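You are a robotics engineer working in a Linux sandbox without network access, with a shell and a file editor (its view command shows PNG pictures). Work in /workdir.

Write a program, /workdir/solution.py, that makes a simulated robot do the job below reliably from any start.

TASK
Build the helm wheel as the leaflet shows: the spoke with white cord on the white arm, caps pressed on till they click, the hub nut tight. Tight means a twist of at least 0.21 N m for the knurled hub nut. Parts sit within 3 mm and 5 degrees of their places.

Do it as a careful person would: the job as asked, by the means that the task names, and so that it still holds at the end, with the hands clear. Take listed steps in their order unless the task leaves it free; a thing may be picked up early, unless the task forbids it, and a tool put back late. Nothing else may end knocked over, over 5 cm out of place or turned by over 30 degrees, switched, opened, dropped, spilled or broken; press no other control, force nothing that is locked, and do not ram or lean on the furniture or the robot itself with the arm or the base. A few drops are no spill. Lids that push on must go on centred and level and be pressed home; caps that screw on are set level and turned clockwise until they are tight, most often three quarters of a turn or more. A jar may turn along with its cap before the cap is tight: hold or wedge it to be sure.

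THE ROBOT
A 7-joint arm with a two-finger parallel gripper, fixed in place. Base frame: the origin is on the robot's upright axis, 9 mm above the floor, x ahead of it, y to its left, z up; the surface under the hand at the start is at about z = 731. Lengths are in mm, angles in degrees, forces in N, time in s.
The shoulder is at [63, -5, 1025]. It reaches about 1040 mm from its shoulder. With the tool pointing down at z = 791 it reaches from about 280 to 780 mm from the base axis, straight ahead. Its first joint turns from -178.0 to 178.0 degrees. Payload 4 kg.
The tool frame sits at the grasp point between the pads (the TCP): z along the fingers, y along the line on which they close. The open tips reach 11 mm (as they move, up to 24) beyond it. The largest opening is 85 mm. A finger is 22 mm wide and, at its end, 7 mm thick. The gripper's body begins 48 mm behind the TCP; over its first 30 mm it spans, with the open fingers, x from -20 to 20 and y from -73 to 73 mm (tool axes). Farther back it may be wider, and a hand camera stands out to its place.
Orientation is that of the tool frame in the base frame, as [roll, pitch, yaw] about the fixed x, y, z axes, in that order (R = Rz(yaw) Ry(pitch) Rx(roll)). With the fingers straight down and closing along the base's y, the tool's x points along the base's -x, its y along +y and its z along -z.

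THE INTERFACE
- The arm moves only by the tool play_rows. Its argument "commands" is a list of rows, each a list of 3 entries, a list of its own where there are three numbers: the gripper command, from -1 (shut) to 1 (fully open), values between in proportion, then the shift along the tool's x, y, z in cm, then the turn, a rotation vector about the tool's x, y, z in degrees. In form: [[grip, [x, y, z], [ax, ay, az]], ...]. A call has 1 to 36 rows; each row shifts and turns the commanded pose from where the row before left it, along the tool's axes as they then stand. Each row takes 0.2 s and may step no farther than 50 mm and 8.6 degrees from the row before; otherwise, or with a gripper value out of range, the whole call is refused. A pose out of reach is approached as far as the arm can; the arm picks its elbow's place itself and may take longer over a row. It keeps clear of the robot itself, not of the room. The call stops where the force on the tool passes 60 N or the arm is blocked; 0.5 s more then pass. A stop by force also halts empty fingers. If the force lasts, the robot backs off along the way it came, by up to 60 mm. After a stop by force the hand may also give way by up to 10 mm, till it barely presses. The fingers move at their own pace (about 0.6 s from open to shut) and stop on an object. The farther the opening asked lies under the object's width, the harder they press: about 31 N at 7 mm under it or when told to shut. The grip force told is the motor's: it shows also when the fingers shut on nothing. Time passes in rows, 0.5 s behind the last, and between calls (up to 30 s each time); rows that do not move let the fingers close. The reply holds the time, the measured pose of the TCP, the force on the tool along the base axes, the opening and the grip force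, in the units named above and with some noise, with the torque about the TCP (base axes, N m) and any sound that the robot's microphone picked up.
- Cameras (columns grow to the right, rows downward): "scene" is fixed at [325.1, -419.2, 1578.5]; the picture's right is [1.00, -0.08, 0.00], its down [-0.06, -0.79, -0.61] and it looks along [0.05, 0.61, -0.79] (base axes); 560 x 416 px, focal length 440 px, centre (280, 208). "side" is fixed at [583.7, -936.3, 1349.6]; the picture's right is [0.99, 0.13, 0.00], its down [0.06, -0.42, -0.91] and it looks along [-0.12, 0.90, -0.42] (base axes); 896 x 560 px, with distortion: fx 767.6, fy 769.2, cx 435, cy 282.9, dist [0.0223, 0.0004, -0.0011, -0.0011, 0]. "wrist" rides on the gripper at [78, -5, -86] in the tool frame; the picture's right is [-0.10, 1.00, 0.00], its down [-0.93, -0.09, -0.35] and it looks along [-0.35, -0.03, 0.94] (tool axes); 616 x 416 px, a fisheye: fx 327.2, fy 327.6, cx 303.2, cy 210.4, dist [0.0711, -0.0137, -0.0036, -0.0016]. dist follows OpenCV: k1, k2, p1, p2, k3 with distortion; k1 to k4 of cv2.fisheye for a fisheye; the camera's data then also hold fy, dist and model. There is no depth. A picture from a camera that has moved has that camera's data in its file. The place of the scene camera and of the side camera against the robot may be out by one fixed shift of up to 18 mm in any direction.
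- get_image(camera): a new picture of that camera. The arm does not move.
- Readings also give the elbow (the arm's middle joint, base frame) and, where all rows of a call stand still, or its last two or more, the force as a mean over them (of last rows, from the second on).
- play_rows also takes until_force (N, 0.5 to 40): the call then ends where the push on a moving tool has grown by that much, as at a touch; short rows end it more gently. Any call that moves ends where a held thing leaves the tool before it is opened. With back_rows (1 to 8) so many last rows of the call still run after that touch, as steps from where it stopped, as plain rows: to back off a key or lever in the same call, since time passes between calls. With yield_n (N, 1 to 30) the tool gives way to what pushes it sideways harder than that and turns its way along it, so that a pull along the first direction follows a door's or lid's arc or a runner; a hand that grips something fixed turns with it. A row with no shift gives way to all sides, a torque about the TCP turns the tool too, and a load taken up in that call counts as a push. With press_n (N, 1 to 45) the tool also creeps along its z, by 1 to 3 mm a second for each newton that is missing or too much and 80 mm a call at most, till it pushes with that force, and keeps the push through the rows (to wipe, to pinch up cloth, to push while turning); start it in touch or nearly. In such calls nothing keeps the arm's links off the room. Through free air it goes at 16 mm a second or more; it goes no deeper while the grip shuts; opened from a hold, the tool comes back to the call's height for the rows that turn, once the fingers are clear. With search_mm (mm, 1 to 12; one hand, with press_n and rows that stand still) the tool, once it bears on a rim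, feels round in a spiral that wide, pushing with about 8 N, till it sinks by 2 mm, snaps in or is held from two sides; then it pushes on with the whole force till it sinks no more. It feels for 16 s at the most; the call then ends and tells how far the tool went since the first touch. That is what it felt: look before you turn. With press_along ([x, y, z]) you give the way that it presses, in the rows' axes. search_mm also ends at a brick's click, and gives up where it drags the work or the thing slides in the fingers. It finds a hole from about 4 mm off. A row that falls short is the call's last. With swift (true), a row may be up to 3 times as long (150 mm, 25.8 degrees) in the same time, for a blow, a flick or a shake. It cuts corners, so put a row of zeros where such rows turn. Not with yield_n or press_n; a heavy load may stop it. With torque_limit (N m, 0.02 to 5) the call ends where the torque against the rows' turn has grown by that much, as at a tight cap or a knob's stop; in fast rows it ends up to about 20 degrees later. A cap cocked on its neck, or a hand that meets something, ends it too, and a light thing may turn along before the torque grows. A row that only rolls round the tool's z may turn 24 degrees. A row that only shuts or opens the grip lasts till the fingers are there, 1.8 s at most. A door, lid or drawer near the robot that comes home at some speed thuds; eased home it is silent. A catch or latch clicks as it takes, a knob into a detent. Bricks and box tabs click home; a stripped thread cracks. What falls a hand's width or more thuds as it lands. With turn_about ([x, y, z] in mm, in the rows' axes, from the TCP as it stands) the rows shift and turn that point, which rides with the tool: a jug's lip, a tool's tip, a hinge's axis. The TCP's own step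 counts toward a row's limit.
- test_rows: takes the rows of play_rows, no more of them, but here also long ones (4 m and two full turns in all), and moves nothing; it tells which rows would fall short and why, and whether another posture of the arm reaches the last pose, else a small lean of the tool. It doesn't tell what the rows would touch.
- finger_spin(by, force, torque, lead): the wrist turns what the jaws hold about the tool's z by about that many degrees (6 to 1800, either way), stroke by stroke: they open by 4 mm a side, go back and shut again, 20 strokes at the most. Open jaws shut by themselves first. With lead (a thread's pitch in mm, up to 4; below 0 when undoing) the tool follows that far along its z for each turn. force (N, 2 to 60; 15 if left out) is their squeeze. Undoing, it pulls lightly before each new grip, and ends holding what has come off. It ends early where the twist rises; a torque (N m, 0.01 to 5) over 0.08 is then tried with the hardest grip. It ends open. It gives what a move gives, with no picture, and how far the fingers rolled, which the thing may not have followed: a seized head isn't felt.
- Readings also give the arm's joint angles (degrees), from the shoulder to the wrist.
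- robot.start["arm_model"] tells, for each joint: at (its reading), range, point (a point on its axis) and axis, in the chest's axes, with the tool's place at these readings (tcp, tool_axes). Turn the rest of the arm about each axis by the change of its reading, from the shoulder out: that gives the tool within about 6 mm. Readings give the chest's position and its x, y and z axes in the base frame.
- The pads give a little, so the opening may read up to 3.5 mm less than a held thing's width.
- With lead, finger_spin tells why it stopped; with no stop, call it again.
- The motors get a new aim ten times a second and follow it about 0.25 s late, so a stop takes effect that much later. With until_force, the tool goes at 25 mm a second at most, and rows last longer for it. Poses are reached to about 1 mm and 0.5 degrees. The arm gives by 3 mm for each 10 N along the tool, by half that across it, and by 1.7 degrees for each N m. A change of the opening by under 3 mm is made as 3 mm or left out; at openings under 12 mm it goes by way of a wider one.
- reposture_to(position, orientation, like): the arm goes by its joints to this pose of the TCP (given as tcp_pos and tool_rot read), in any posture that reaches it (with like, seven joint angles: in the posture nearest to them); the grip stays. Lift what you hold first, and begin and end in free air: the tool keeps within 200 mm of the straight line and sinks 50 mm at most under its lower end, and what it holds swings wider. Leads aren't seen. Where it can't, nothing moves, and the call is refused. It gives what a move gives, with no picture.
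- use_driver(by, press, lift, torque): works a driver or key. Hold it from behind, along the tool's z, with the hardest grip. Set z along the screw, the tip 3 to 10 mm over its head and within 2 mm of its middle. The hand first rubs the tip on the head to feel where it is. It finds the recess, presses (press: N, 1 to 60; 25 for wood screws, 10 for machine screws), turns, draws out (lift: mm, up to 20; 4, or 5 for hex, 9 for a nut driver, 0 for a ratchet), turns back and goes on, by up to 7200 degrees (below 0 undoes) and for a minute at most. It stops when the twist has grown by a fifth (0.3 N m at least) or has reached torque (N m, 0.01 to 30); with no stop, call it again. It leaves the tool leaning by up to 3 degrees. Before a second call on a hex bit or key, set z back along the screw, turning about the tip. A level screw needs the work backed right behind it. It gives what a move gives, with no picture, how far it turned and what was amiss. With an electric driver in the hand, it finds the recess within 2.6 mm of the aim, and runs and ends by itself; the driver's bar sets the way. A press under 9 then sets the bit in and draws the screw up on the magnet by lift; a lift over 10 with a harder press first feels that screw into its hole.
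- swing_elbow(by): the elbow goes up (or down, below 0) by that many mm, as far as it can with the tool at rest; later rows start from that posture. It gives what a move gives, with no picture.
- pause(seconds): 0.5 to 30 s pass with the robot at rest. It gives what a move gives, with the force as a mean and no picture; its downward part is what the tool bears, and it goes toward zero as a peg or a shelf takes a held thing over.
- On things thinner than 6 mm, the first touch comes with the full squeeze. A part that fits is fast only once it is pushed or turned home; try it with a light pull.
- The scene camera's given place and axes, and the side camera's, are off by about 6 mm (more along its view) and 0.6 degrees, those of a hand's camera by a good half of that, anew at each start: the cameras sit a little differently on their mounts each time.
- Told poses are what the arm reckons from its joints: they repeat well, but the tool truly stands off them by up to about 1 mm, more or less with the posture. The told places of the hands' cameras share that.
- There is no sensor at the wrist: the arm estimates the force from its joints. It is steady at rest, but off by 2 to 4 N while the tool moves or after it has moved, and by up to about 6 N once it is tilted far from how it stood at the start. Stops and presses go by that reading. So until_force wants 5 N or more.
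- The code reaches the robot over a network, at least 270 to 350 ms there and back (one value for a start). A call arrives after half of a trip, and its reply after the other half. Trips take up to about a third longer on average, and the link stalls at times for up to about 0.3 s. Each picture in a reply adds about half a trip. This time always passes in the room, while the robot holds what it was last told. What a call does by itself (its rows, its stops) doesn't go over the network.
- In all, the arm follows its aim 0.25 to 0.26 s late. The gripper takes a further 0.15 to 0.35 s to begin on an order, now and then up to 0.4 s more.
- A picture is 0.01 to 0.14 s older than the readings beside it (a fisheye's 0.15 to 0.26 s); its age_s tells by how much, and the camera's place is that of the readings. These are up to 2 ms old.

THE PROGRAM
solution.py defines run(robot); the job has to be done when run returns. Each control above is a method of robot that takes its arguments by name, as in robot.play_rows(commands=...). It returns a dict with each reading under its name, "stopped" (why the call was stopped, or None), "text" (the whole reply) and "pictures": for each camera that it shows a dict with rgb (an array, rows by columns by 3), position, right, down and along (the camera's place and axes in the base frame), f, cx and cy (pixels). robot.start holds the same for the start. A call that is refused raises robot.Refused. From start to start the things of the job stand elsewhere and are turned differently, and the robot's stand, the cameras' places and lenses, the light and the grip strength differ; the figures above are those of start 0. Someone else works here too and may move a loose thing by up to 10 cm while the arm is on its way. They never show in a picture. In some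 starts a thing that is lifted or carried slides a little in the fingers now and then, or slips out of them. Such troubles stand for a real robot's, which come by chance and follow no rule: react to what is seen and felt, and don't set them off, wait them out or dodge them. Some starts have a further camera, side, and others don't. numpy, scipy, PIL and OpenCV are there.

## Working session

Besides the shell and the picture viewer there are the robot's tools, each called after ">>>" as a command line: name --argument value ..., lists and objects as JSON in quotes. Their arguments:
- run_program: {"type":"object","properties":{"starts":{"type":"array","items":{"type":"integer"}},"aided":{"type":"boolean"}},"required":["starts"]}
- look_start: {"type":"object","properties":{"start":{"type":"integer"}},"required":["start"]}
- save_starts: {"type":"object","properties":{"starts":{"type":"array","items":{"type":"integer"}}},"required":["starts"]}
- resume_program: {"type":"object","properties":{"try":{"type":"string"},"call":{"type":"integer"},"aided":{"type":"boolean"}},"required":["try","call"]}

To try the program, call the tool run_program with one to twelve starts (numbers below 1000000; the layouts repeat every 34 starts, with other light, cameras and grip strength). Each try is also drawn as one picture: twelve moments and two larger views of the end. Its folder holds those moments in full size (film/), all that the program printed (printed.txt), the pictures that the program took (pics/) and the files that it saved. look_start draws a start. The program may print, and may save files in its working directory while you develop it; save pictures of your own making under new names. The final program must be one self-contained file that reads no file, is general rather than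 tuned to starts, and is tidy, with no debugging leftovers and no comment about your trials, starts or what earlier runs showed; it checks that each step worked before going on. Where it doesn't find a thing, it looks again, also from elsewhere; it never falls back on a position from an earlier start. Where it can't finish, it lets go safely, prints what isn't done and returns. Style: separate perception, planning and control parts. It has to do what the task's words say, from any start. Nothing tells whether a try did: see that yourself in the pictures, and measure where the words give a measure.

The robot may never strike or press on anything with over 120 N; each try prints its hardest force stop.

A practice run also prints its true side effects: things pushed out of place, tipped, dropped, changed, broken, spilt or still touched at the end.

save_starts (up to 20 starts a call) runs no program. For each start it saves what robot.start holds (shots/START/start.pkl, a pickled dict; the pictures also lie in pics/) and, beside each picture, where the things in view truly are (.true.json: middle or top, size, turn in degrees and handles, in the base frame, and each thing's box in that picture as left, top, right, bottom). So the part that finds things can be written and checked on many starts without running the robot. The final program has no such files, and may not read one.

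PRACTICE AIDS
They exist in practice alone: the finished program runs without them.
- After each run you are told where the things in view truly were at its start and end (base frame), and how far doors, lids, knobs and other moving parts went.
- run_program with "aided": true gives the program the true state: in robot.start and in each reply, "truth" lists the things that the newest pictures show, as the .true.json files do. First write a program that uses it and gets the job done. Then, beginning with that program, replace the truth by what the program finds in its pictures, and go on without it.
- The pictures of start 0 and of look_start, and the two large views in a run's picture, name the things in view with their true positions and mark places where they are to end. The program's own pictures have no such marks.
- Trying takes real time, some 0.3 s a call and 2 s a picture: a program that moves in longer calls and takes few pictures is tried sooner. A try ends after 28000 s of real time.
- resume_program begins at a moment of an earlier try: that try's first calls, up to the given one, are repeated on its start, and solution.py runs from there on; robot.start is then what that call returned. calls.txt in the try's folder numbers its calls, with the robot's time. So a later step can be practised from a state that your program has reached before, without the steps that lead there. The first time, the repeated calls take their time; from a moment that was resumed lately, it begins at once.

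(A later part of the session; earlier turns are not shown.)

>>> run_program --starts '[2,5,6,7,10,11,15,16,17,19]' --aided true

```text
start 2: the program ran to its end; ended at 1517 s after 623 calls; force stops 0; side effects: none; picture: runs/013_start2/film.png
truly, at the start (base frame, mm): wheel frame middle [497.0, 53.0, 774.0], turned 101.0 degrees; king spoke middle [594.0, 314.0, 757.0], turned 89.0 degrees; spoke middle [296.0, 220.0, 757.0], turned 103.0 degrees; spoke middle [503.0, -310.0, 757.0], turned -72.0 degrees; spoke middle [443.0, 315.0, 757.0], turned -105.0 degrees; spoke middle [727.0, -305.0, 757.0], turned 11.0 degrees; spoke middle [498.0, 311.0, 757.0], turned -95.0 degrees; rim piece middle [344.0, -370.0, 757.0], turned -41.0 degrees; rim piece middle [570.0, -168.0, 757.0], turned 166.0 degrees; rim piece middle [441.0, -454.0, 757.0], turned -178.0 degrees; rim piece middle [360.0, 344.0, 757.0], turned -102.0 degrees; rim piece middle [574.0, -343.0, 757.0], turned -78.0 degrees; rim piece middle [697.0, 335.0, 757.0], turned 162.0 degrees; hub plate middle [558.0, -483.0, 755.0], turned -6.0 degrees; pin cap middle [514.0, -608.0, 754.0], turned -10.0 degrees; pin cap middle [360.0, -494.0, 754.0], turned -74.0 degrees
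truly, at the end (base frame, mm): wheel frame middle [478.0, 53.0, 774.0], turned 101.0 degrees; king spoke middle [456.0, 162.0, 761.0], turned 101.0 degrees; spoke middle [499.0, -55.0, 761.0], turned -79.0 degrees; spoke middle [394.0, -20.0, 761.0], turned -139.0 degrees; spoke middle [372.0, 89.0, 761.0], turned 161.0 degrees; spoke middle [583.0, 18.0, 761.0], turned -19.0 degrees; spoke middle [561.0, 127.0, 761.0], turned 41.0 degrees; rim piece middle [592.0, 76.0, 761.0], turned -79.0 degrees; rim piece middle [440.0, -56.0, 761.0], turned 161.0 degrees; rim piece middle [554.0, -34.0, 761.0], turned -139.0 degrees; rim piece middle [363.0, 31.0, 761.0], turned 101.0 degrees; rim piece middle [515.0, 164.0, 761.0], turned -19.0 degrees; rim piece middle [400.0, 141.0, 761.0], turned 41.0 degrees; hub plate middle [478.0, 54.0, 779.0], turned 50.0 degrees; pin cap middle [592.0, 14.0, 778.0], turned -179.0 degrees; pin cap middle [501.0, -65.0, 778.0], turned 57.0 degrees
setback: 6: the held thing left the tool; the co
the wheel is built

start 5: the program ran to its end; ended at 1426 s after 573 calls; force stops 0; side effects: none; picture: runs/013_start5/film.png
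truly, at the start (base frame, mm): wheel frame middle [370.0, 354.0, 763.0], turned 105.0 degrees; king spoke middle [294.0, 718.0, 746.0], turned -60.0 degrees; spoke middle [86.0, 481.0, 746.0], turned -56.0 degrees; spoke middle [521.0, 206.0, 746.0], turned -165.0 degrees; spoke middle [51.0, 461.0, 746.0], turned 128.0 degrees; spoke middle [735.0, 15.0, 746.0], turned -156.0 degrees; spoke middle [209.0, 653.0, 746.0], turned -48.0 degrees; rim piece middle [466.0, 31.0, 746.0], turned -48.0 degrees; rim piece middle [548.0, 32.0, 746.0], turned -66.0 degrees; rim piece middle [651.0, 96.0, 746.0], turned -85.0 degrees; rim piece middle [132.0, 656.0, 746.0], turned 120.0 degrees; rim piece middle [130.0, 541.0, 746.0], turned -48.0 degrees; rim piece middle [674.0, 299.0, 746.0], turned 19.0 degrees; hub plate middle [830.0, 166.0, 744.0], turned 120.0 degrees; pin cap middle [651.0, -115.0, 743.0], turned 114.0 degrees; pin cap middle [691.0, -77.0, 743.0], turned 76.0 degrees
truly, at the end (base frame, mm): wheel frame middle [371.0, 354.0, 763.0], turned 106.0 degrees; king spoke middle [340.0, 461.0, 750.0], turned 106.0 degrees; spoke middle [478.0, 326.0, 750.0], turned -14.0 degrees; spoke middle [293.0, 275.0, 750.0], turned -134.0 degrees; spoke middle [448.0, 434.0, 750.0], turned 46.0 degrees; spoke middle [401.0, 247.0, 750.0], turned -74.0 degrees; spoke middle [263.0, 381.0, 750.0], turned 166.0 degrees; rim piece middle [258.0, 322.0, 750.0], turned 106.0 degrees; rim piece middle [454.0, 272.0, 750.0], turned -134.0 degrees; rim piece middle [483.0, 385.0, 750.0], turned -75.0 degrees; rim piece middle [287.0, 435.0, 750.0], turned 46.0 degrees; rim piece middle [341.0, 241.0, 750.0], turned 166.0 degrees; rim piece middle [399.0, 467.0, 750.0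], turned -14.0 degrees; hub plate middle [371.0, 354.0, 768.0], turned 150.0 degrees; pin cap middle [253.0, 384.0, 767.0], turned 143.0 degrees; pin cap middle [403.0, 237.0, 767.0], turned 151.0 degrees
setback: the spoke does not lie as it did
setback: 7: the held thing left the tool; the co
the wheel is built

start 6: the program ran to its end; ended at 1912 s after 772 calls; force stops 0; side effects: none; picture: runs/013_start6/film.png
truly, at the start (base frame, mm): wheel frame middle [349.0, 461.0, 759.0], turned -50.0 degrees; king spoke middle [193.0, 602.0, 742.0], turned -132.0 degrees; spoke middle [358.0, 198.0, 742.0], turned -132.0 degrees; spoke middle [757.0, 80.0, 742.0], turned 87.0 degrees; spoke middle [622.0, 13.0, 742.0], turned -30.0 degrees; spoke middle [680.0, 312.0, 742.0], turned -130.0 degrees; spoke middle [165.0, 373.0, 742.0], turned 116.0 degrees; rim piece middle [385.0, 58.0, 742.0], turned -45.0 degrees; rim piece middle [506.0, 155.0, 742.0], turned 65.0 degrees; rim piece middle [78.0, 540.0, 742.0], turned -59.0 degrees; rim piece middle [313.0, 808.0, 742.0], turned -38.0 degrees; rim piece middle [-16.0, 700.0, 742.0], turned -30.0 degrees; rim piece middle [200.0, 690.0, 742.0], turned -120.0 degrees; hub plate middle [665.0, 160.0, 740.0], turned -53.0 degrees; pin cap middle [245.0, 206.0, 739.0], turned -153.0 degrees; pin cap middle [505.0, -41.0, 739.0], turned 133.0 degrees
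truly, at the end (base frame, mm): wheel frame middle [360.0, 414.0, 759.0], turned -49.0 degrees; king spoke middle [433.0, 330.0, 746.0], turned -49.0 degrees; spoke middle [323.0, 310.0, 746.0], turned -109.0 degrees; spoke middle [470.0, 435.0, 746.0], turned 11.0 degrees; spoke middle [288.0, 499.0, 746.0], turned 131.0 degrees; spoke middle [251.0, 394.0, 746.0], turned -169.0 degrees; spoke middle [397.0, 520.0, 746.0], turned 71.0 degrees; rim piece middle [272.0, 339.0, 746.0], turned 131.0 degrees; rim piece middle [470.0, 376.0, 746.0], turned -109.0 degrees; rim piece middle [449.0, 490.0, 746.0], turned -49.0 degrees; rim piece middle [381.0, 300.0, 746.0], turned -169.0 degrees; rim piece middle [339.0, 529.0, 746.0], turned 10.0 degrees; rim piece middle [251.0, 453.0, 746.0], turned 70.0 degrees; hub plate middle [361.0, 414.0, 764.0], turned -28.0 degrees; pin cap middle [281.0, 506.0, 763.0], turned 144.0 degrees; pin cap middle [320.0, 300.0, 763.0], turned -157.0 degrees
setback: the wheel has moved
setback: the arm fell short
the wheel is built

start 7: the program ran to its end; ended at 1482 s after 589 calls; force stops 0; side effects: none; picture: runs/013_start7/film.png
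truly, at the start (base frame, mm): wheel frame middle [392.0, 352.0, 769.0], turned -36.0 degrees; king spoke middle [103.0, 557.0, 752.0], turned 15.0 degrees; spoke middle [18.0, 491.0, 752.0], turned -27.0 degrees; spoke middle [717.0, -26.0, 752.0], turned 23.0 degrees; spoke middle [672.0, 178.0, 752.0], turned -40.0 degrees; spoke middle [137.0, 663.0, 752.0], turned 145.0 degrees; spoke middle [201.0, 686.0, 752.0], turned -30.0 degrees; rim piece middle [458.0, 84.0, 752.0], turned -50.0 degrees; rim piece middle [147.0, 315.0, 752.0], turned 144.0 degrees; rim piece middle [511.0, 181.0, 752.0], turned -60.0 degrees; rim piece middle [305.0, 694.0, 752.0], turned 159.0 degrees; rim piece middle [602.0, 280.0, 752.0], turned -150.0 degrees; rim piece middle [824.0, 339.0, 752.0], turned 35.0 degrees; hub plate middle [872.0, 181.0, 750.0], turned -41.0 degrees; pin cap middle [617.0, 31.0, 749.0], turned 13.0 degrees; pin cap middle [591.0, 104.0, 749.0], turned -4.0 degrees
truly, at the end (base frame, mm): wheel frame middle [392.0, 351.0, 769.0], turned -36.0 degrees; king spoke middle [482.0, 286.0, 756.0], turned -36.0 degrees; spoke middle [290.0, 306.0, 756.0], turned -156.0 degrees; spoke middle [494.0, 397.0, 756.0], turned 24.0 degrees; spoke middle [380.0, 241.0, 756.0], turned -96.0 degrees; spoke middle [404.0, 462.0, 756.0], turned 84.0 degrees; spoke middle [302.0, 417.0, 756.0], turned 144.0 degrees; rim piece middle [461.0, 446.0, 756.0], turned -36.0 degrees; rim piece middle [276.0, 364.0, 756.0], turned 84.0 degrees; rim piece middle [508.0, 339.0, 756.0], turned -96.0 degrees; rim piece middle [323.0, 258.0, 756.0], turned 144.0 degrees; rim piece middle [439.0, 245.0, 756.0], turned -156.0 degrees; rim piece middle [345.0, 458.0, 756.0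], turned 24.0 degrees; hub plate middle [392.0, 351.0, 774.0], turned 28.0 degrees; pin cap middle [503.0, 400.0, 773.0], turned -172.0 degrees; pin cap middle [379.0, 231.0, 773.0], turned 35.0 degrees
setback: the fingers missed the cap
the wheel is built

start 10: the program ran to its end; ended at 1330 s after 541 calls; force stops 0; side effects: none; picture: runs/013_start10/film.png
truly, at the start (base frame, mm): wheel frame middle [329.0, 317.0, 759.0], turned 142.0 degrees; king spoke middle [691.0, 348.0, 742.0], turned -151.0 degrees; spoke middle [-37.0, 460.0, 742.0], turned -47.0 degrees; spoke middle [19.0, 492.0, 742.0], turned 123.0 degrees; spoke middle [117.0, 536.0, 742.0], turned -34.0 degrees; spoke middle [642.0, -40.0, 742.0], turned -55.0 degrees; spoke middle [142.0, 594.0, 742.0], turned -39.0 degrees; rim piece middle [519.0, 73.0, 742.0], turned 6.0 degrees; rim piece middle [651.0, 241.0, 742.0], turned -39.0 degrees; rim piece middle [551.0, 163.0, 742.0], turned -52.0 degrees; rim piece middle [601.0, 199.0, 742.0], turned -42.0 degrees; rim piece middle [220.0, 613.0, 742.0], turned -26.0 degrees; rim piece middle [257.0, 684.0, 742.0], turned -30.0 degrees; hub plate middle [697.0, 95.0, 740.0], turned -139.0 degrees; pin cap middle [600.0, -81.0, 739.0], turned 64.0 degrees; pin cap middle [426.0, 108.0, 739.0], turned -155.0 degrees
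truly, at the end (base frame, mm): wheel frame middle [328.0, 317.0, 759.0], turned 142.0 degrees; king spoke middle [239.0, 384.0, 746.0], turned 143.0 degrees; spoke middle [313.0, 206.0, 746.0], turned -98.0 degrees; spoke middle [430.0, 359.0, 746.0], turned 23.0 degrees; spoke middle [225.0, 274.0, 746.0], turned -157.0 degrees; spoke middle [416.0, 248.0, 746.0], turned -38.0 degrees; spoke middle [342.0, 427.0, 746.0], turned 82.0 degrees; rim piece middle [257.0, 224.0, 746.0], turned 142.0 degrees; rim piece middle [372.0, 209.0, 746.0], turned -157.0 degrees; rim piece middle [212.0, 332.0, 746.0], turned 82.0 degrees; rim piece middle [443.0, 302.0, 746.0], turned -97.0 degrees; rim piece middle [283.0, 424.0, 746.0], turned 23.0 degrees; rim piece middle [399.0, 408.0, 746.0], turned -37.0 degrees; hub plate middle [327.0, 317.0, 764.0], turned -102.0 degrees; pin cap middle [344.0, 437.0, 763.0], turned 10.0 degrees; pin cap middle [216.0, 270.0, 763.0], turned -117.0 degrees
setback: the cap does not lie as it did
the wheel is built

start 11: the program ran to its end; ended at 2030 s after 822 calls; force stops 0; side effects: none; picture: runs/013_start11/film.png
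truly, at the start (base frame, mm): wheel frame middle [397.0, 235.0, 759.0], turned 20.0 degrees; king spoke middle [608.0, 404.0, 742.0], turned 133.0 degrees; spoke middle [17.0, 515.0, 742.0], turned -43.0 degrees; spoke middle [103.0, 515.0, 742.0], turned -33.0 degrees; spoke middle [163.0, 570.0, 742.0], turned -22.0 degrees; spoke middle [228.0, 650.0, 742.0], turned -37.0 degrees; spoke middle [807.0, 316.0, 742.0], turned -142.0 degrees; rim piece middle [544.0, 9.0, 742.0], turned -60.0 degrees; rim piece middle [703.0, 189.0, 742.0], turned 124.0 degrees; rim piece middle [612.0, 18.0, 742.0], turned 137.0 degrees; rim piece middle [644.0, 136.0, 742.0], turned -59.0 degrees; rim piece middle [349.0, 771.0, 742.0], turned -31.0 degrees; rim piece middle [293.0, 469.0, 742.0], turned 59.0 degrees; hub plate middle [802.0, 111.0, 740.0], turned -118.0 degrees; pin cap middle [714.0, -67.0, 739.0], turned -86.0 degrees; pin cap middle [673.0, -139.0, 739.0], turned -2.0 degrees
truly, at the end (base frame, mm): wheel frame middle [398.0, 234.0, 759.0], turned 19.0 degrees; king spoke middle [503.0, 270.0, 746.0], turned 19.0 degrees; spoke middle [292.0, 198.0, 746.0], turned -161.0 degrees; spoke middle [315.0, 307.0, 746.0], turned 139.0 degrees; spoke middle [419.0, 343.0, 746.0], turned 79.0 degrees; spoke middle [376.0, 125.0, 746.0], turned -101.0 degrees; spoke middle [482.0, 161.0, 746.0], turned -41.0 degrees; rim piece middle [360.0, 344.0, 746.0], turned 19.0 degrees; rim piece middle [512.0, 211.0, 746.0], turned -101.0 degrees; rim piece middle [321.0, 147.0, 746.0], turned 139.0 degrees; rim piece middle [435.0, 124.0, 746.0], turned -161.0 degrees; rim piece middle [474.0, 322.0, 746.0], turned -40.0 degrees; rim piece middle [283.0, 256.0, 746.0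], turned 79.0 degrees; hub plate middle [398.0, 234.0, 764.0], turned -86.0 degrees; pin cap middle [307.0, 314.0, 763.0], turned -99.0 degrees; pin cap middle [375.0, 115.0, 763.0], turned 53.0 degrees
setback: the cap 2 is not seen in its place
the wheel is built

start 15: the program ran to its end; ended at 1803 s after 753 calls; force stops 0; side effects: none; picture: runs/013_start15/film.png
truly, at the start (base frame, mm): wheel frame middle [340.0, 344.0, 776.0], turned -48.0 degrees; king spoke middle [584.0, 87.0, 759.0], turned 128.0 degrees; spoke middle [-77.0, 529.0, 759.0], turned 159.0 degrees; spoke middle [65.0, 396.0, 759.0], turned -27.0 degrees; spoke middle [462.0, 44.0, 759.0], turned 164.0 degrees; spoke middle [171.0, 539.0, 759.0], turned -51.0 degrees; spoke middle [414.0, 541.0, 759.0], turned -32.0 degrees; rim piece middle [89.0, 454.0, 759.0], turned 145.0 degrees; rim piece middle [624.0, -57.0, 759.0], turned -139.0 degrees; rim piece middle [733.0, 271.0, 759.0], turned 11.0 degrees; rim piece middle [611.0, 207.0, 759.0], turned 131.0 degrees; rim piece middle [770.0, 37.0, 759.0], turned 48.0 degrees; rim piece middle [222.0, 739.0, 759.0], turned -52.0 degrees; hub plate middle [706.0, 137.0, 757.0], turned -53.0 degrees; pin cap middle [377.0, 143.0, 756.0], turned 179.0 degrees; pin cap middle [558.0, -10.0, 756.0], turned -153.0 degrees
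truly, at the end (base frame, mm): wheel frame middle [341.0, 344.0, 776.0], turned -48.0 degrees; king spoke middle [415.0, 261.0, 763.0], turned -48.0 degrees; spoke middle [375.0, 450.0, 763.0], turned 72.0 degrees; spoke middle [450.0, 366.0, 763.0], turned 12.0 degrees; spoke middle [306.0, 238.0, 763.0], turned -108.0 degrees; spoke middle [232.0, 321.0, 763.0], turned -168.0 degrees; spoke middle [266.0, 427.0, 763.0], turned 132.0 degrees; rim piece middle [230.0, 379.0, 763.0], turned 72.0 degrees; rim piece middle [364.0, 230.0, 763.0], turned -168.0 degrees; rim piece middle [316.0, 458.0, 763.0], turned 12.0 degrees; rim piece middle [451.0, 308.0, 763.0], turned -108.0 degrees; rim piece middle [254.0, 266.0, 763.0], turned 132.0 degrees; rim piece middle [427.0, 421.0, 763.0], turned -49.0 degrees; hub plate middle [341.0, 344.0, 781.0], turned -26.0 degrees; pin cap middle [222.0, 319.0, 781.0], turned -165.0 degrees; pin cap middle [378.0, 459.0, 781.0], turned -80.0 degrees
setback: 33: the held thing left the tool; the c
setback: 10: the held thing left the tool; the c
setback: 13: the held thing left the tool; the c
setback: 4: the held thing left the tool; the co
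the wheel is built

start 16: the program ran to its end; ended at 1713 s after 670 calls; force stops 0; side effects: none; picture: runs/013_start16/film.png
truly, at the start (base frame, mm): wheel frame middle [392.0, 32.0, 760.0], turned 22.0 degrees; king spoke middle [405.0, 425.0, 743.0], turned 160.0 degrees; spoke middle [685.0, -343.0, 743.0], turned 90.0 degrees; spoke middle [354.0, -266.0, 743.0], turned -106.0 degrees; spoke middle [295.0, -196.0, 743.0], turned 80.0 degrees; spoke middle [572.0, -1.0, 743.0], turned -82.0 degrees; spoke middle [519.0, 428.0, 743.0], turned -71.0 degrees; rim piece middle [621.0, 444.0, 743.0], turned 96.0 degrees; rim piece middle [518.0, 213.0, 743.0], turned -173.0 degrees; rim piece middle [313.0, 213.0, 743.0], turned 172.0 degrees; rim piece middle [633.0, -196.0, 743.0], turned -160.0 degrees; rim piece middle [481.0, -162.0, 743.0], turned 1.0 degrees; rim piece middle [262.0, 490.0, 743.0], turned 79.0 degrees; hub plate middle [400.0, -417.0, 741.0], turned 4.0 degrees; pin cap middle [517.0, -361.0, 740.0], turned 172.0 degrees; pin cap middle [442.0, -312.0, 740.0], turned -101.0 degrees
truly, at the end (base frame, mm): wheel frame middle [425.0, 187.0, 760.0], turned 22.0 degrees; king spoke middle [528.0, 229.0, 747.0], turned 22.0 degrees; spoke middle [410.0, 77.0, 747.0], turned -98.0 degrees; spoke middle [514.0, 119.0, 747.0], turned -37.0 degrees; spoke middle [322.0, 145.0, 747.0], turned -158.0 degrees; spoke middle [441.0, 297.0, 747.0], turned 82.0 degrees; spoke middle [337.0, 255.0, 747.0], turned 142.0 degrees; rim piece middle [541.0, 171.0, 747.0], turned -98.0 degrees; rim piece middle [354.0, 95.0, 747.0], turned 143.0 degrees; rim piece middle [310.0, 202.0, 747.0], turned 82.0 degrees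; rim piece middle [469.0, 79.0, 747.0], turned -158.0 degrees; rim piece middle [497.0, 279.0, 747.0], turned -37.0 degrees; rim piece middle [381.0, 295.0, 747.0], turned 22.0 degrees; hub plate middle [426.0, 186.0, 765.0], turned 69.0 degrees; pin cap middle [441.0, 307.0, 764.0], turned 149.0 degrees; pin cap middle [521.0, 113.0, 764.0], turned 56.0 degrees
setback: the wheel has moved
the wheel is built

start 17: the program ran to its end; ended at 1441 s after 546 calls; force stops 0; side effects: none; picture: runs/013_start17/film.png
truly, at the start (base frame, mm): wheel frame middle [330.0, 443.0, 762.0], turned -31.0 degrees; king spoke middle [1.0, 613.0, 745.0], turned -58.0 degrees; spoke middle [12.0, 517.0, 745.0], turned -54.0 degrees; spoke middle [100.0, 710.0, 745.0], turned -27.0 degrees; spoke middle [73.0, 629.0, 745.0], turned -56.0 degrees; spoke middle [556.0, 134.0, 745.0], turned -56.0 degrees; spoke middle [231.0, 611.0, 745.0], turned 37.0 degrees; rim piece middle [458.0, 52.0, 745.0], turned -20.0 degrees; rim piece middle [315.0, 837.0, 745.0], turned 118.0 degrees; rim piece middle [240.0, 279.0, 745.0], turned -55.0 degrees; rim piece middle [589.0, 185.0, 745.0], turned -65.0 degrees; rim piece middle [595.0, 312.0, 745.0], turned -46.0 degrees; rim piece middle [690.0, 352.0, 745.0], turned 59.0 degrees; hub plate middle [813.0, 262.0, 743.0], turned -86.0 degrees; pin cap middle [705.0, 154.0, 742.0], turned -68.0 degrees; pin cap middle [675.0, -2.0, 742.0], turned -36.0 degrees
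truly, at the end (base frame, mm): wheel frame middle [329.0, 443.0, 762.0], turned -31.0 degrees; king spoke middle [425.0, 385.0, 749.0], turned -31.0 degrees; spoke middle [232.0, 389.0, 749.0], turned -151.0 degrees; spoke middle [331.0, 554.0, 749.0], turned 89.0 degrees; spoke middle [327.0, 331.0, 749.0], turned -91.0 degrees; spoke middle [234.0, 500.0, 749.0], turned 149.0 degrees; spoke middle [426.0, 497.0, 749.0], turned 29.0 degrees; rim piece middle [214.0, 445.0, 749.0], turned 89.0 degrees; rim piece middle [273.0, 545.0, 749.0], turned 29.0 degrees; rim piece middle [386.0, 341.0, 749.0], turned -151.0 degrees; rim piece middle [446.0, 442.0, 749.0], turned -91.0 degrees; rim piece middle [389.0, 543.0, 749.0], turned -31.0 degrees; rim piece middle [269.0, 343.0, 749.0], turned 150.0 degrees; hub plate middle [329.0, 444.0, 767.0], turned -46.0 degrees; pin cap middle [435.0, 502.0, 766.0], turned 104.0 degrees; pin cap middle [224.0, 384.0, 766.0], turned 23.0 degrees
the wheel is built

start 19: the program ran to its end; ended at 2015 s after 803 calls; force stops 0; side effects: none; picture: runs/013_start19/film.png
truly, at the start (base frame, mm): wheel frame middle [443.0, -37.0, 760.0], turned -92.0 degrees; king spoke middle [357.0, 370.0, 742.0], turned 94.0 degrees; spoke middle [539.0, -407.0, 742.0], turned -69.0 degrees; spoke middle [404.0, 243.0, 742.0], turned 89.0 degrees; spoke middle [512.0, 139.0, 742.0], turned -168.0 degrees; spoke middle [646.0, 343.0, 742.0], turned -58.0 degrees; spoke middle [490.0, 330.0, 742.0], turned -81.0 degrees; rim piece middle [269.0, -209.0, 742.0], turned -90.0 degrees; rim piece middle [369.0, -309.0, 742.0], turned -109.0 degrees; rim piece middle [452.0, -309.0, 742.0], turned -77.0 degrees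; rim piece middle [344.0, 149.0, 742.0], turned -62.0 degrees; rim piece middle [725.0, -320.0, 742.0], turned 74.0 degrees; rim piece middle [638.0, -200.0, 742.0], turned 98.0 degrees; hub plate middle [340.0, -473.0, 740.0], turned -13.0 degrees; pin cap middle [262.0, -464.0, 740.0], turned -99.0 degrees; pin cap middle [295.0, -314.0, 740.0], turned -147.0 degrees
truly, at the end (base frame, mm): wheel frame middle [495.0, -17.0, 760.0], turned -92.0 degrees; king spoke middle [492.0, -129.0, 746.0], turned -91.0 degrees; spoke middle [590.0, -76.0, 746.0], turned -32.0 degrees; spoke middle [593.0, 35.0, 746.0], turned 28.0 degrees; spoke middle [499.0, 94.0, 746.0], turned 88.0 degrees; spoke middle [400.0, 41.0, 746.0], turned 149.0 degrees; spoke middle [397.0, -70.0, 746.0], turned -152.0 degrees; rim piece middle [379.0, -15.0, 746.0], turned 89.0 degrees; rim piece middle [434.0, -116.0, 746.0], turned 149.0 degrees; rim piece middle [440.0, 85.0, 746.0], turned 28.0 degrees; rim piece middle [557.0, 82.0, 746.0], turned -32.0 degrees; rim piece middle [612.0, -21.0, 746.0], turned -92.0 degrees; rim piece middle [550.0, -120.0, 746.0], turned -152.0 degrees; hub plate middle [496.0, -18.0, 764.0], turned 44.0 degrees; pin cap middle [392.0, 46.0, 764.0], turned -25.0 degrees; pin cap middle [389.0, -75.0, 764.0], turned -89.0 degrees
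setback: the wheel has moved
setback: the cap does not lie as it did
setback: 19: the held thing left the tool; the c
not done: king spoke
```

```bash
cd /workdir; cp -r src old/src_v3; cat dev/lg.sh dev/ctx.sh; for d in runs/013*; do echo $d $(tail -1 $d/out.txt); grep -A400 '== inspect' $d/out.txt | grep height | awk '{printf "%s/%s ", $(NF-1), $NF}'; echo; done; ls runs/013_start19; cat runs/013_start19/printed.txt
```

```text
#!/bin/bash
# lg.sh RUN 'from-regex' nlines [width]
sed -n "/$2/,\$p" $(ls -d /workdir/runs/*$1 | tail -1)/out.txt | grep -v -e ' pause ' -e swing_elbow | sed -E 's/ q\[[^]]*\]//; s/mean force: \[[^]]*\] //; s/play_rows/pr/; s/\| STOP.*/STOP/; s/; the commanded pose is now the measured one//; s/the force on the tool changed by as much as/force/' | head -$3 | cut -c1-${4:-260}
#!/bin/bash
# ctx.sh RUN regex before after [width] [max matches]
grep -v -e ' pause ' -e swing_elbow $(ls -d /workdir/runs/*$1 | tail -1)/out.txt | grep -m${6:-1} -B$3 -A$4 -E "$2" | sed -E 's/ q\[[^]]*\]//; s/mean force: \[[^]]*\] //; s/ M\[[^]]*\]//; s/play_rows/pr/; s/until_force/uf/; s/\| STOP.*/STOP/; s/; the commanded pose.*//' | cut -c1-${5:-190}
runs/013_start10 END 2310s {'call': 541, 'pic': 92}
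0.86/-0.8 0.84/0.4 0.88/-0.4 0.92/-0.3 0.92/0.0 0.94/-0.4 0.94/-0.6 0.73/-0.6 0.94/-0.5 0.93/-0.5 0.96/-0.6 0.85/-0.9 0.86/-0.5 0.76/0.1 0.74/-0.6 0.86/-0.4 0.78/-0.6 0.76/-0.1 0.95/0.3 0.91/1.1 
runs/013_start11 END 3073s {'call': 822, 'pic': 142}
0.77/-0.2 0.70/-1.3 0.79/-1.5 0.84/0.3 0.80/-0.8 0.78/-1.2 0.88/-1.1 0.88/-0.5 0.89/-0.6 0.91/-0.2 0.92/0.5 0.86/-0.4 0.80/-0.7 0.82/-0.9 0.77/-2.1 0.78/-0.2 0.78/-0.7 0.72/-0.2 0.91/0.3 0.86/1.2 
runs/013_start15 END 2715s {'call': 753, 'pic': 133}
0.88/-1.0 0.80/-0.7 0.93/-0.1 0.88/-0.9 0.90/-0.1 0.85/-0.5 0.94/-0.8 0.98/-0.8 0.90/-0.9 0.94/-1.0 0.92/-0.3 0.94/-0.2 0.91/-0.8 0.78/0.9 0.74/-0.3 0.85/0.0 0.87/-0.2 0.76/-0.6 0.97/0.3 0.89/1.3 
runs/013_start16 END 2596s {'call': 670, 'pic': 120}
0.88/0.2 0.85/-1.1 0.87/-0.5 0.87/-0.6 0.86/0.3 0.89/-0.2 0.94/-0.5 0.90/-0.9 0.92/-0.1 0.94/-0.4 0.89/-0.7 0.90/0.3 0.87/0.1 0.90/-0.9 0.81/-0.7 0.79/-0.3 0.70/-0.6 0.76/-0.7 0.95/0.1 0.88/0.9 
runs/013_start17 END 2473s {'call': 546, 'pic': 89}
0.87/-0.1 0.96/-0.4 0.93/-0.2 0.92/-0.6 0.93/-0.5 0.93/-0.5 0.94/-0.8 0.94/-0.5 0.90/-1.2 0.94/-0.5 0.95/-0.7 0.96/-0.7 0.83/-0.3 0.74/0.2 0.78/-1.1 0.80/-0.5 0.70/-1.0 0.77/-0.6 0.96/0.1 0.91/0.8 
runs/013_start19 END 3039s {'call': 803, 'pic': 146}
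0.61/None 0.87/0.0 0.78/0.6 0.80/-0.9 0.86/-0.2 0.87/-0.1 0.90/-0.5 0.92/-0.6 0.90/0.8 0.92/0.7 0.99/0.1 0.92/-0.4 0.82/0.5 0.82/-0.0 0.67/-0.6 0.81/-0.3 0.80/-0.7 0.72/0.4 0.95/0.4 0.81/-0.5 
runs/013_start2 END 2446s {'call': 623, 'pic': 110}
0.76/-0.8 0.80/-1.3 0.78/-0.4 0.78/-1.3 0.89/-0.2 0.76/0.4 0.88/-0.6 0.90/-0.8 0.92/-1.0 0.88/-0.4 0.95/-0.6 0.85/-0.9 0.73/-1.4 0.73/-0.1 0.75/-0.4 0.85/0.3 0.75/0.9 0.75/0.0 0.94/0.7 0.78/-1.0 
runs/013_start5 END 2401s {'call': 573, 'pic': 98}
0.84/0.1 0.95/0.2 0.94/-0.1 0.89/0.3 0.91/-0.1 0.90/-0.2 0.91/-1.2 0.89/-0.1 0.94/-0.3 0.87/-1.0 0.94/-0.2 0.94/-0.8 0.89/-1.1 0.76/-1.9 0.85/-0.8 0.80/-0.6 0.89/-0.9 0.92/-0.6 0.97/0.1 0.89/1.4 
runs/013_start6 END 2967s {'call': 772, 'pic': 138}
0.85/0.0 0.87/0.1 0.90/0.0 0.84/0.6 0.95/-0.4 0.85/-0.5 0.91/-1.1 0.90/-0.6 0.91/0.2 0.95/0.7 0.97/-0.5 0.94/-0.6 0.80/-0.7 0.86/-0.6 0.90/-1.0 0.82/-0.4 0.89/-0.1 0.75/-0.8 0.95/0.5 0.88/0.7 
runs/013_start7 END 2520s {'call': 589, 'pic': 99}
0.88/-1.0 0.90/-0.3 0.88/-0.1 0.90/-1.3 0.88/-0.0 0.90/-0.4 0.92/-0.4 0.97/-0.2 0.93/-1.3 0.93/-0.6 0.99/-0.4 0.95/-0.8 0.88/-1.3 0.81/-0.2 0.83/-0.8 0.79/-0.6 0.72/-0.7 0.89/-0.7 0.95/-0.0 0.88/-0.3 
calls.txt
film
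film.png
out.txt
pics
printed.txt
rec.pkl
solution.py
setback: the wheel has moved
setback: the cap does not lie as it did
setback: 19: the held thing left the tool; the c
not done: king spoke
```

View /workdir/runs/013_start19/film.png

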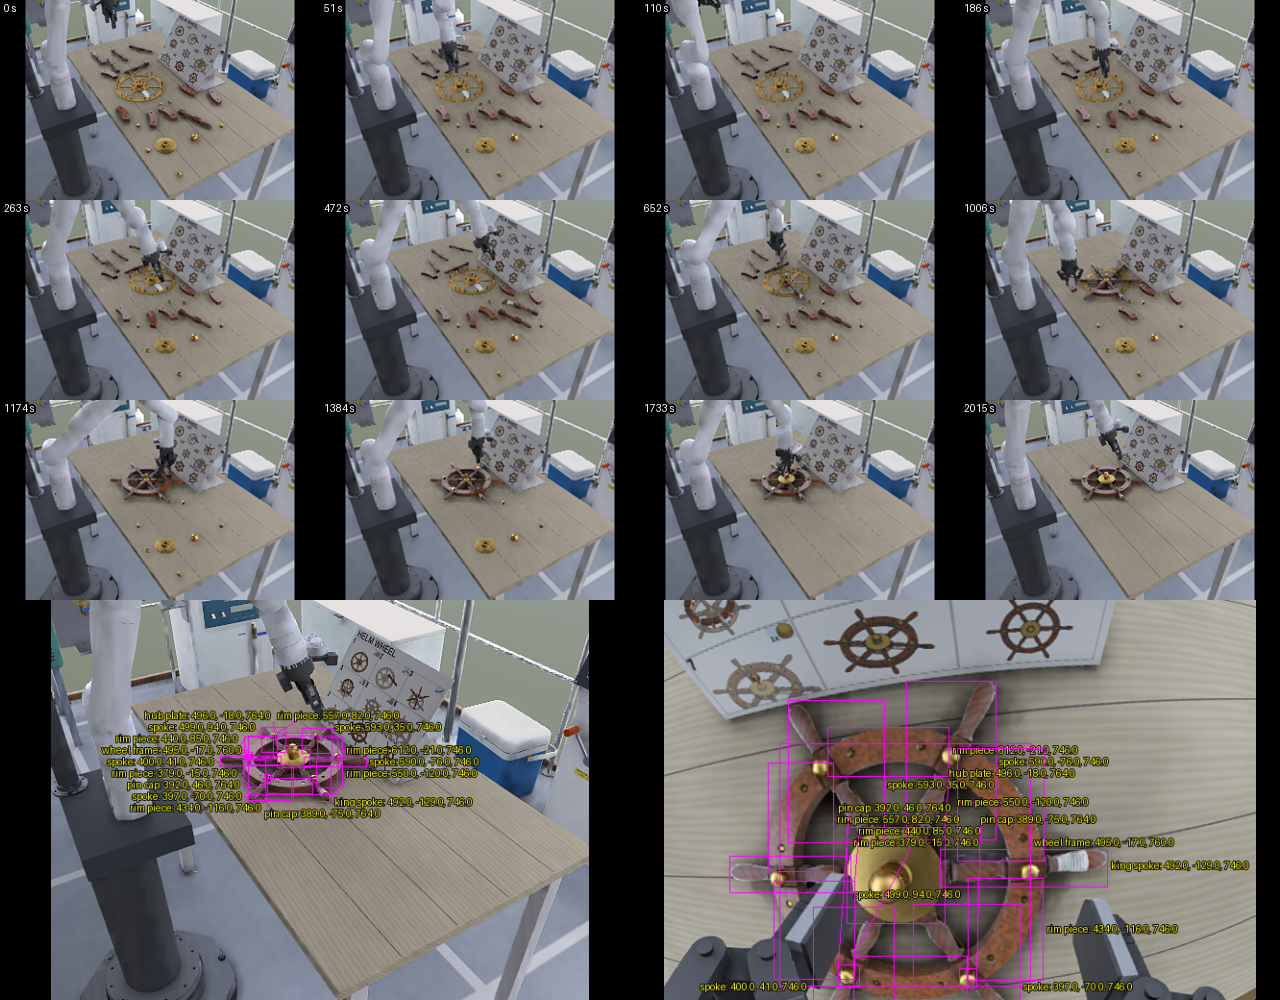

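```bash
cd /workdir && for k in spoke rim cap plate nut; do echo $k: $(cat runs/013*/out.txt | grep " height .*$k.* 1 q" | awk '{print $(NF-1)"/"$NF}' | sort | head -12); echo "   h:" $(cat runs/013*/out.txt | grep " height .*$k.* 1 q" | awk '{print $NF}' | sort -g | sed -n '1,4p') ... $(cat runs/013*/out.txt | grep " height .*$k.* 1 q" | awk '{print $NF}' | sort -g | tail -6); done; grep -c 'lower_into False' runs/013*/out.txt; dev/ctx.sh 013_start6 'fell short' 8 10 220; dev/ctx.sh 013_start7 'missed the cap' 12 3
```

```text
spoke: 0.75/1.0 0.77/-1.5 0.77/0.2 0.77/0.5 0.77/1.0 0.78/0.4 0.80/-0.3 0.81/-1.6 0.81/1.1 0.82/0.6 0.82/0.7 0.84/0.8
   h: -1.6 -1.5 -1.0 -0.4 ... 1.4 1.4 1.4 1.5 1.6 1.9
rim: 0.80/0.0 0.81/0.5 0.82/0.5 0.86/0.7 0.87/0.3 0.89/-0.5 0.90/-0.2 0.90/-0.4 0.90/0.2 0.90/0.4 0.91/-0.1 0.91/-0.6
   h: -1.9 -1.7 -1.5 -1.2 ... 0.9 0.9 1.0 1.1 1.6 1.9
cap: 0.54/None 0.64/0.1 0.64/0.4 0.65/-0.3 0.66/-0.6 0.66/0.3 0.66/0.5 0.69/-0.4 0.70/0.5 0.71/0.5 0.72/-1.9 0.73/-0.7
   h: None -4.5 -2.3 -1.9 ... 0.9 1.0 1.0 1.4 1.5 1.7
plate: 0.81/1.2 0.85/0.7 0.86/0.7 0.87/0.9 0.87/1.0 0.88/1.2 0.90/1.1 0.90/1.1 0.90/1.4 0.90/1.7
   h: 0.7 0.7 0.9 1.0 ... 1.1 1.1 1.2 1.2 1.4 1.7
nut: 0.79/1.4 0.80/3.3 0.81/7.3 0.82/8.5 0.83/4.6 0.84/1.7 0.85/0.3 0.85/5.7 0.86/0.0 0.86/2.2 0.86/4.9 0.87/9.0
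   h: 0.0 0.3 0.4 1.3 ... 7.3 8.5 8.6 9.0 9.0 9.9
runs/013_start10/out.txt:0
runs/013_start11/out.txt:1
runs/013_start15/out.txt:0
runs/013_start16/out.txt:0
runs/013_start17/out.txt:1
runs/013_start19/out.txt:0
runs/013_start2/out.txt:0
runs/013_start5/out.txt:0
runs/013_start6/out.txt:1
runs/013_start7/out.txt:1
#710 pr n=3 g=55 d=[0.0 0.3 -35.0] | t1686.9 [360.5 414.4 849.2] [179.4 0.0 -146.0] F[-1.7 -1.1 -1.6] gap55.3 gf0.1 
== tighten_nut hub nut (2374s)
#711 pr n=21 g=44 d=[-0.9 0.3 4.5] | t1691.9 [360.3 415.6 844.8] [179.8 -0.2 -66.1] F[-0.9 -1.7 -1.1] gap43.1 gf0.1 
== height_of hub nut (2377s)
#713 PIC 128
   fit wheel pic 128 q 0.80 n 2457 [-0.36 -0.21 -0.37  0.06  0.05 -0.06] 0.2s
   height hub nut pics 128 1 q 0.88 4.3
#714 pr n=20 g=44 d=[0.1 0.2 15.7] | t1699.0 [360.2 415.8 829.5] [-179.7 0.0 -176.0] F[-1.2 -2.6 -1.7] gap43.1 gf0.1 out of reach approached as far as the arm can: row 19 (row 19: joint 7 at its end (1 is at the shoulder
== SETBACK in tighten_nut the arm fell short
== SETBACK in advance the arm fell short
PRINT setback: the arm fell short
== back_off (2383s)
#717 pr n=2 g=44 d=[0.0 -0.1 -30.0] | t1703.1 [359.8 415.7 859.4] [-179.7 0.1 -176.0] F[-0.3 -2.1 -1.4] gap43.1 gf0.0 
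#718 pr n=16 g=44 d=[0.4 -1.2 -225.6] | t1705.1 [359.1 412.8 936.8] [179.8 0.3 -175.6] F[-0.9 -1.6 -1.1] gap43.1 gf0.1 out of reach approached as far as the arm can: row 6 (row 6: joint 6 7 at its end (1 is at the should
#719 reposture_to position=[323.3071816839583 365.1237291183611 1085.0] orientation=[180.0 1.2722218725854067e-14 54.18803253989752] like=[np.float64(54.18803253989752) 25 0 75 0 80 0] | t1714.9 [323.7 365.4 1085.5] [180
== look_around [360.17 415.47 804.6 ] (2393s)
#721 pr n=18 g=85 d=[-71.2 73.5 220.7] | t1720.6 [352.3 285.0 856.3] [-179.9 -15.9 44.3] F[-2.8 -2.5 -1.0] gap85.1 gf0.0 
#723 PIC 129
#724 pr n=12 g=85 d=[-2.7 -140.0 -0.7] | t1725.7 [239.4 367.0 857.0] [-179.9 -15.8 64.1] F[-0.1 -2.6 -1.2] gap85.1 gf0.1 
== pick grasp(cap@561,-53/-0 s0.95 -> cap 6 cost=4 open=30 polar=[504.  -6. 769.  -9.  -0.  -0.]) (930s)
#358 pr n=28 g=30 d=[152.5 426.3 20.6] | t792.4 [560.9 -52.4 812.8] [-179.8 -0.1 -14.8] F[0.3 -0.8 -0.7] gap29.9 gf0.0 
#360 PIC 68
   fit cap pic 68 q 0.81 n 95 [-0.46 -0.9  -0.   -0.    0.   -0.  ] 0.0s
#361 pr n=2 g=30 d=[-0.2 1.0 15.9] | t795.6 [561.2 -53.6 796.3] [-179.8 0.0 -14.8] F[0.0 -0.1 0.2] gap29.9 gf0.1 
#362 pr uf=8.0 n=6 g=30 d=[0.0 0.0 28.0] | t797.6 [560.6 -52.7 769.0] [-179.9 0.0 -15.2] F[0.1 -0.2 -0.8] gap29.9 gf0.0 
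#363 pr n=1 g=0 d=[0.0 0.0 0.0] | t799.0 [560.7 -52.8 769.3] [-179.9 0.0 -15.2] F[0.1 -0.2 -0.8] gap0.0 gf22.0 
== let_go (939s)
#364 pr n=2 g=7 d=[0.0 0.0 0.0] | t800.6 [560.7 -52.8 769.3] [-179.9 0.0 -15.2] F[0.1 -0.2 -0.8] gap8.1 gf0.1 
#365 pr n=1 g=7 d=[0.0 0.0 0.0] | t801.7 [560.7 -52.8 769.3] [-179.9 0.0 -15.2] F[0.1 -0.3 -0.7] gap8.1 gf0.0 
#366 pr n=4 g=7 d=[0.0 0.0 -15.0] | t803.3 [560.7 -52.9 784.3] [-179.9 0.0 -15.2] F[0.2 -0.6 0.0] gap8.1 gf0.0 
#367 pr n=3 g=7 d=[0.0 0.0 -35.0] | t804.8 [561.0 -52.9 818.7] [-179.9 0.0 -15.2] F[1.4 -0.9 -0.5] gap8.1 gf0.0 
== SETBACK in pick the fingers missed the cap
== SETBACK in fetch the fingers missed the cap
== SETBACK in advance the fingers missed the cap
PRINT setback: the fingers missed the cap
```

```bash
cd /workdir && dev/ctx.sh 013_start11 'not seen in its' 22 34 200
```

```text
#421 pr uf=8.0 n=6 g=30 d=[0.0 -0.1 28.0] | t947.4 [715.2 -67.4 757.9] [-179.8 -0.1 0.2] F[-1.6 -0.3 -0.7] gap30.0 gf0.0 
#422 pr n=1 g=0 d=[0.0 0.0 0.0] | t948.9 [715.3 -67.5 758.4] [-179.8 -0.1 0.2] F[-1.6 -0.3 -0.4] gap16.0 gf25.8 
#423 pr n=3 g=0 d=[0.0 0.0 -30.0] | t950.3 [715.0 -67.3 788.6] [-179.8 -0.1 0.1] F[-1.3 -0.4 -1.5] gap16.0 gf25.0 
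== seat cap 2 [ 60.5  104.79  24.    -0.    -0.   -90.  ] (1129s)
#424 pr n=36 g=0 d=[-288.4 -12.3 -5.9] | t958.5 [662.2 265.1 793.8] [179.8 -0.1 -93.1] F[-1.2 -0.1 -0.3] gap16.0 gf25.6 
#425 pr n=20 g=0 d=[-106.5 252.4 -3.6] | t963.5 [421.4 352.4 797.6] [179.9 0.0 -71.1] F[-1.2 0.3 -0.8] gap16.0 gf25.6 
== lower_into cap 2 [ 60.5  104.79  24.    -0.    -0.   -90.  ] False (1143s)
#427 PIC 76
   fit cap pic 76 q 0.98 n 61 [-3.35 -1.14 -3.31  0.   -0.   -0.  ] 0.1s
   fit wheel pic 76 q 0.75 n 1079 [-0.17  0.35 -0.47  0.02 -0.08 -0.01] 0.2s
#428 pr n=1 g=0 d=[3.1 -0.9 1.5] | t966.7 [423.6 349.6 796.6] [179.9 0.0 -71.0] F[-0.8 -0.7 0.0] gap16.0 gf26.1 
#429 pr uf=10 n=9 g=0 d=[0.0 0.0 14.0] | t969.5 [423.8 349.7 788.8] [-180.0 0.0 -70.9] F[-3.4 -0.4 -1.9] gap15.6 gf25.9 stopped in row 9: the force on the tool changed by as much as was asked
   -> lower_into True
== let_go (1153s)
#430 pr n=2 g=23 d=[0.0 0.0 0.0] | t971.0 [424.0 349.5 788.7] [-180.0 0.0 -71.3] F[-1.5 -0.2 0.1] gap22.8 gf0.1 
#431 pr n=1 g=23 d=[0.0 0.0 0.0] | t972.1 [424.0 349.6 788.9] [-180.0 0.0 -71.3] F[-1.4 -0.2 0.1] gap22.8 gf0.1 
#432 pr n=4 g=23 d=[0.0 0.0 -15.0] | t973.8 [423.8 349.9 804.5] [-180.0 0.0 -71.3] F[-1.9 -0.1 -1.4] gap22.8 gf0.1 
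#433 pr n=3 g=23 d=[0.0 0.0 -35.0] | t975.3 [424.0 349.2 839.2] [-180.0 0.0 -71.3] F[-2.5 -1.4 -0.6] gap22.8 gf0.0 
== height_of cap 2 (1162s)
#435 PIC 77
   fit wheel pic 77 q 0.78 n 1355 [-0.1  -0.29 -0.94 -0.04  0.05  0.03] 0.2s
   height cap 2 pics 77 1 q 0.54 None
== SETBACK in seat the cap 2 is not seen in its place
== SETBACK in fetch the cap 2 is not seen in its place
== SETBACK in advance the cap 2 is not seen in its place
PRINT setback: the cap 2 is not seen in its place
== back_off (1164s)
#437 pr n=2 g=23 d=[0.0 0.0 -30.0] | t980.1 [423.9 349.7 869.4] [-180.0 0.0 -71.3] F[-0.8 -1.0 -0.6] gap22.8 gf0.2 
== look_around [424.  349.  813.7] (1166s)
#438 pr n=33 g=85 d=[13.7 106.3 7.4] | t987.6 [393.1 223.4 858.4] [179.9 -15.2 34.0] F[-1.7 -0.9 0.5] gap85.2 gf0.0 
#440 PIC 78
#441 pr n=12 g=85 d=[-2.7 -139.9 -0.6] | t992.8 [297.1 324.3 858.6] [-180.0 -15.1 53.8] F[-0.8 -2.3 -0.5] gap85.2 gf0.1 
#443 PIC 79
#444 pr n=12 g=85 d=[123.1 20.2 38.6] | t998.0 [391.2 414.0 856.9] [179.9 -19.8 51.4] F[-3.8 -0.8 -0.2] gap85.2 gf0.1 
#446 PIC 80
#447 pr n=12 g=85 d=[-0.9 139.9 -0.7] | t1003.1 [488.3 313.9 857.6] [-179.9 -19.8 36.4] F[-1.3 -0.9 -0.5] gap85.2 gf0.1 
#449 PIC 81
== find_wheel list (1185s)
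== find_fallen cap list [424.  349.  813.7] (1186s)
   height cap 1 pics 78 4 q 0.50 None
   height cap 2 pics 78 4 q 0.61 None
   height cap 3 pics 78 4 q 0.47 None
   traces cap pics 78 cap!129@431,329/-150 s0.80 [431.1  329.07 768.54 -36.56 125.15  21.63] maxq 0.80 3s
   loose 5 plate@803,111/0 s0.95 nut@807,-18/-0 s0.85 cap@564,161/-0 s0.81 cap!90@576,104/-140 s0.76 cap!129@431,329/-150 s0.80
== pick grasp(cap!129@431,329/-150 s0.80 -> None cost=74 open=25 polar=[506.  41. 785.  -7. -32.   3.]) (1190s)
#450 pr n=18 g=25 d=[-1.0 -40.8 35.1] | t1014.9 [461.5 345.7 822.9] [-176.3 32.2 35.9] F[-0.3 -0.7 0.4] gap25.6 gf0.0 
#452 PIC 82
   fit cap pic 82 q 0.60 n 111 [ 3.63  1.39 -4.39  6.82 -0.47  5.5 ] 0.0s
#453 pr n=2 g=25 d=[-5.5 2.9 20.2] | t1018.0 [449.2 336.1 809.5] [-176.5 32.2 27.0] F[-1.9 -0.7 -1.8] gap25.6 gf0.0 
#454 pr uf=8.0 n=6 g=25 d=[0.0 0.0 28.0] | t1020.1 [435.1 331.5 785.0] [-176.5 32.2 27.1] F[-1.0 0.2 -0.1] gap25.6 gf0.1 
#455 pr n=1 g=0 d=[0.0 0.0 0.0] | t1021.6 [435.4 331.3 785.0] [-176.5 32.2 27.1] F[-0.5 -0.2 0.4] gap14.8 gf25.6 
#456 pr n=2 g=0 d=[-15.9 -1.6 -25.4] | t1022.9 [435.4 330.9 815.2] [-176.5 32.0 27.1] F[-1.1 0.2 -1.2] gap14.8 gf26.0 
   -> fetch True
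== set_down (1211s)
#457 pr n=34 g=0 d=[-57.2 -138.3 15.4] | t1032.3 [333.5 442.4 785.5] [-179.8 -55.9 -0.1] F[-3.3 -0.2 1.0] gap14.8 gf25.8 
#458 pr uf=8.0 n=11 g=0 d=[-25.7 0.1 17.3] | t1035.3 [333.7 442.7 755.0] [-179.9 -55.9 0.0] F[-2.1 -1.1 1.4] gap14.8 gf26.2 
== let_go (1228s)
```

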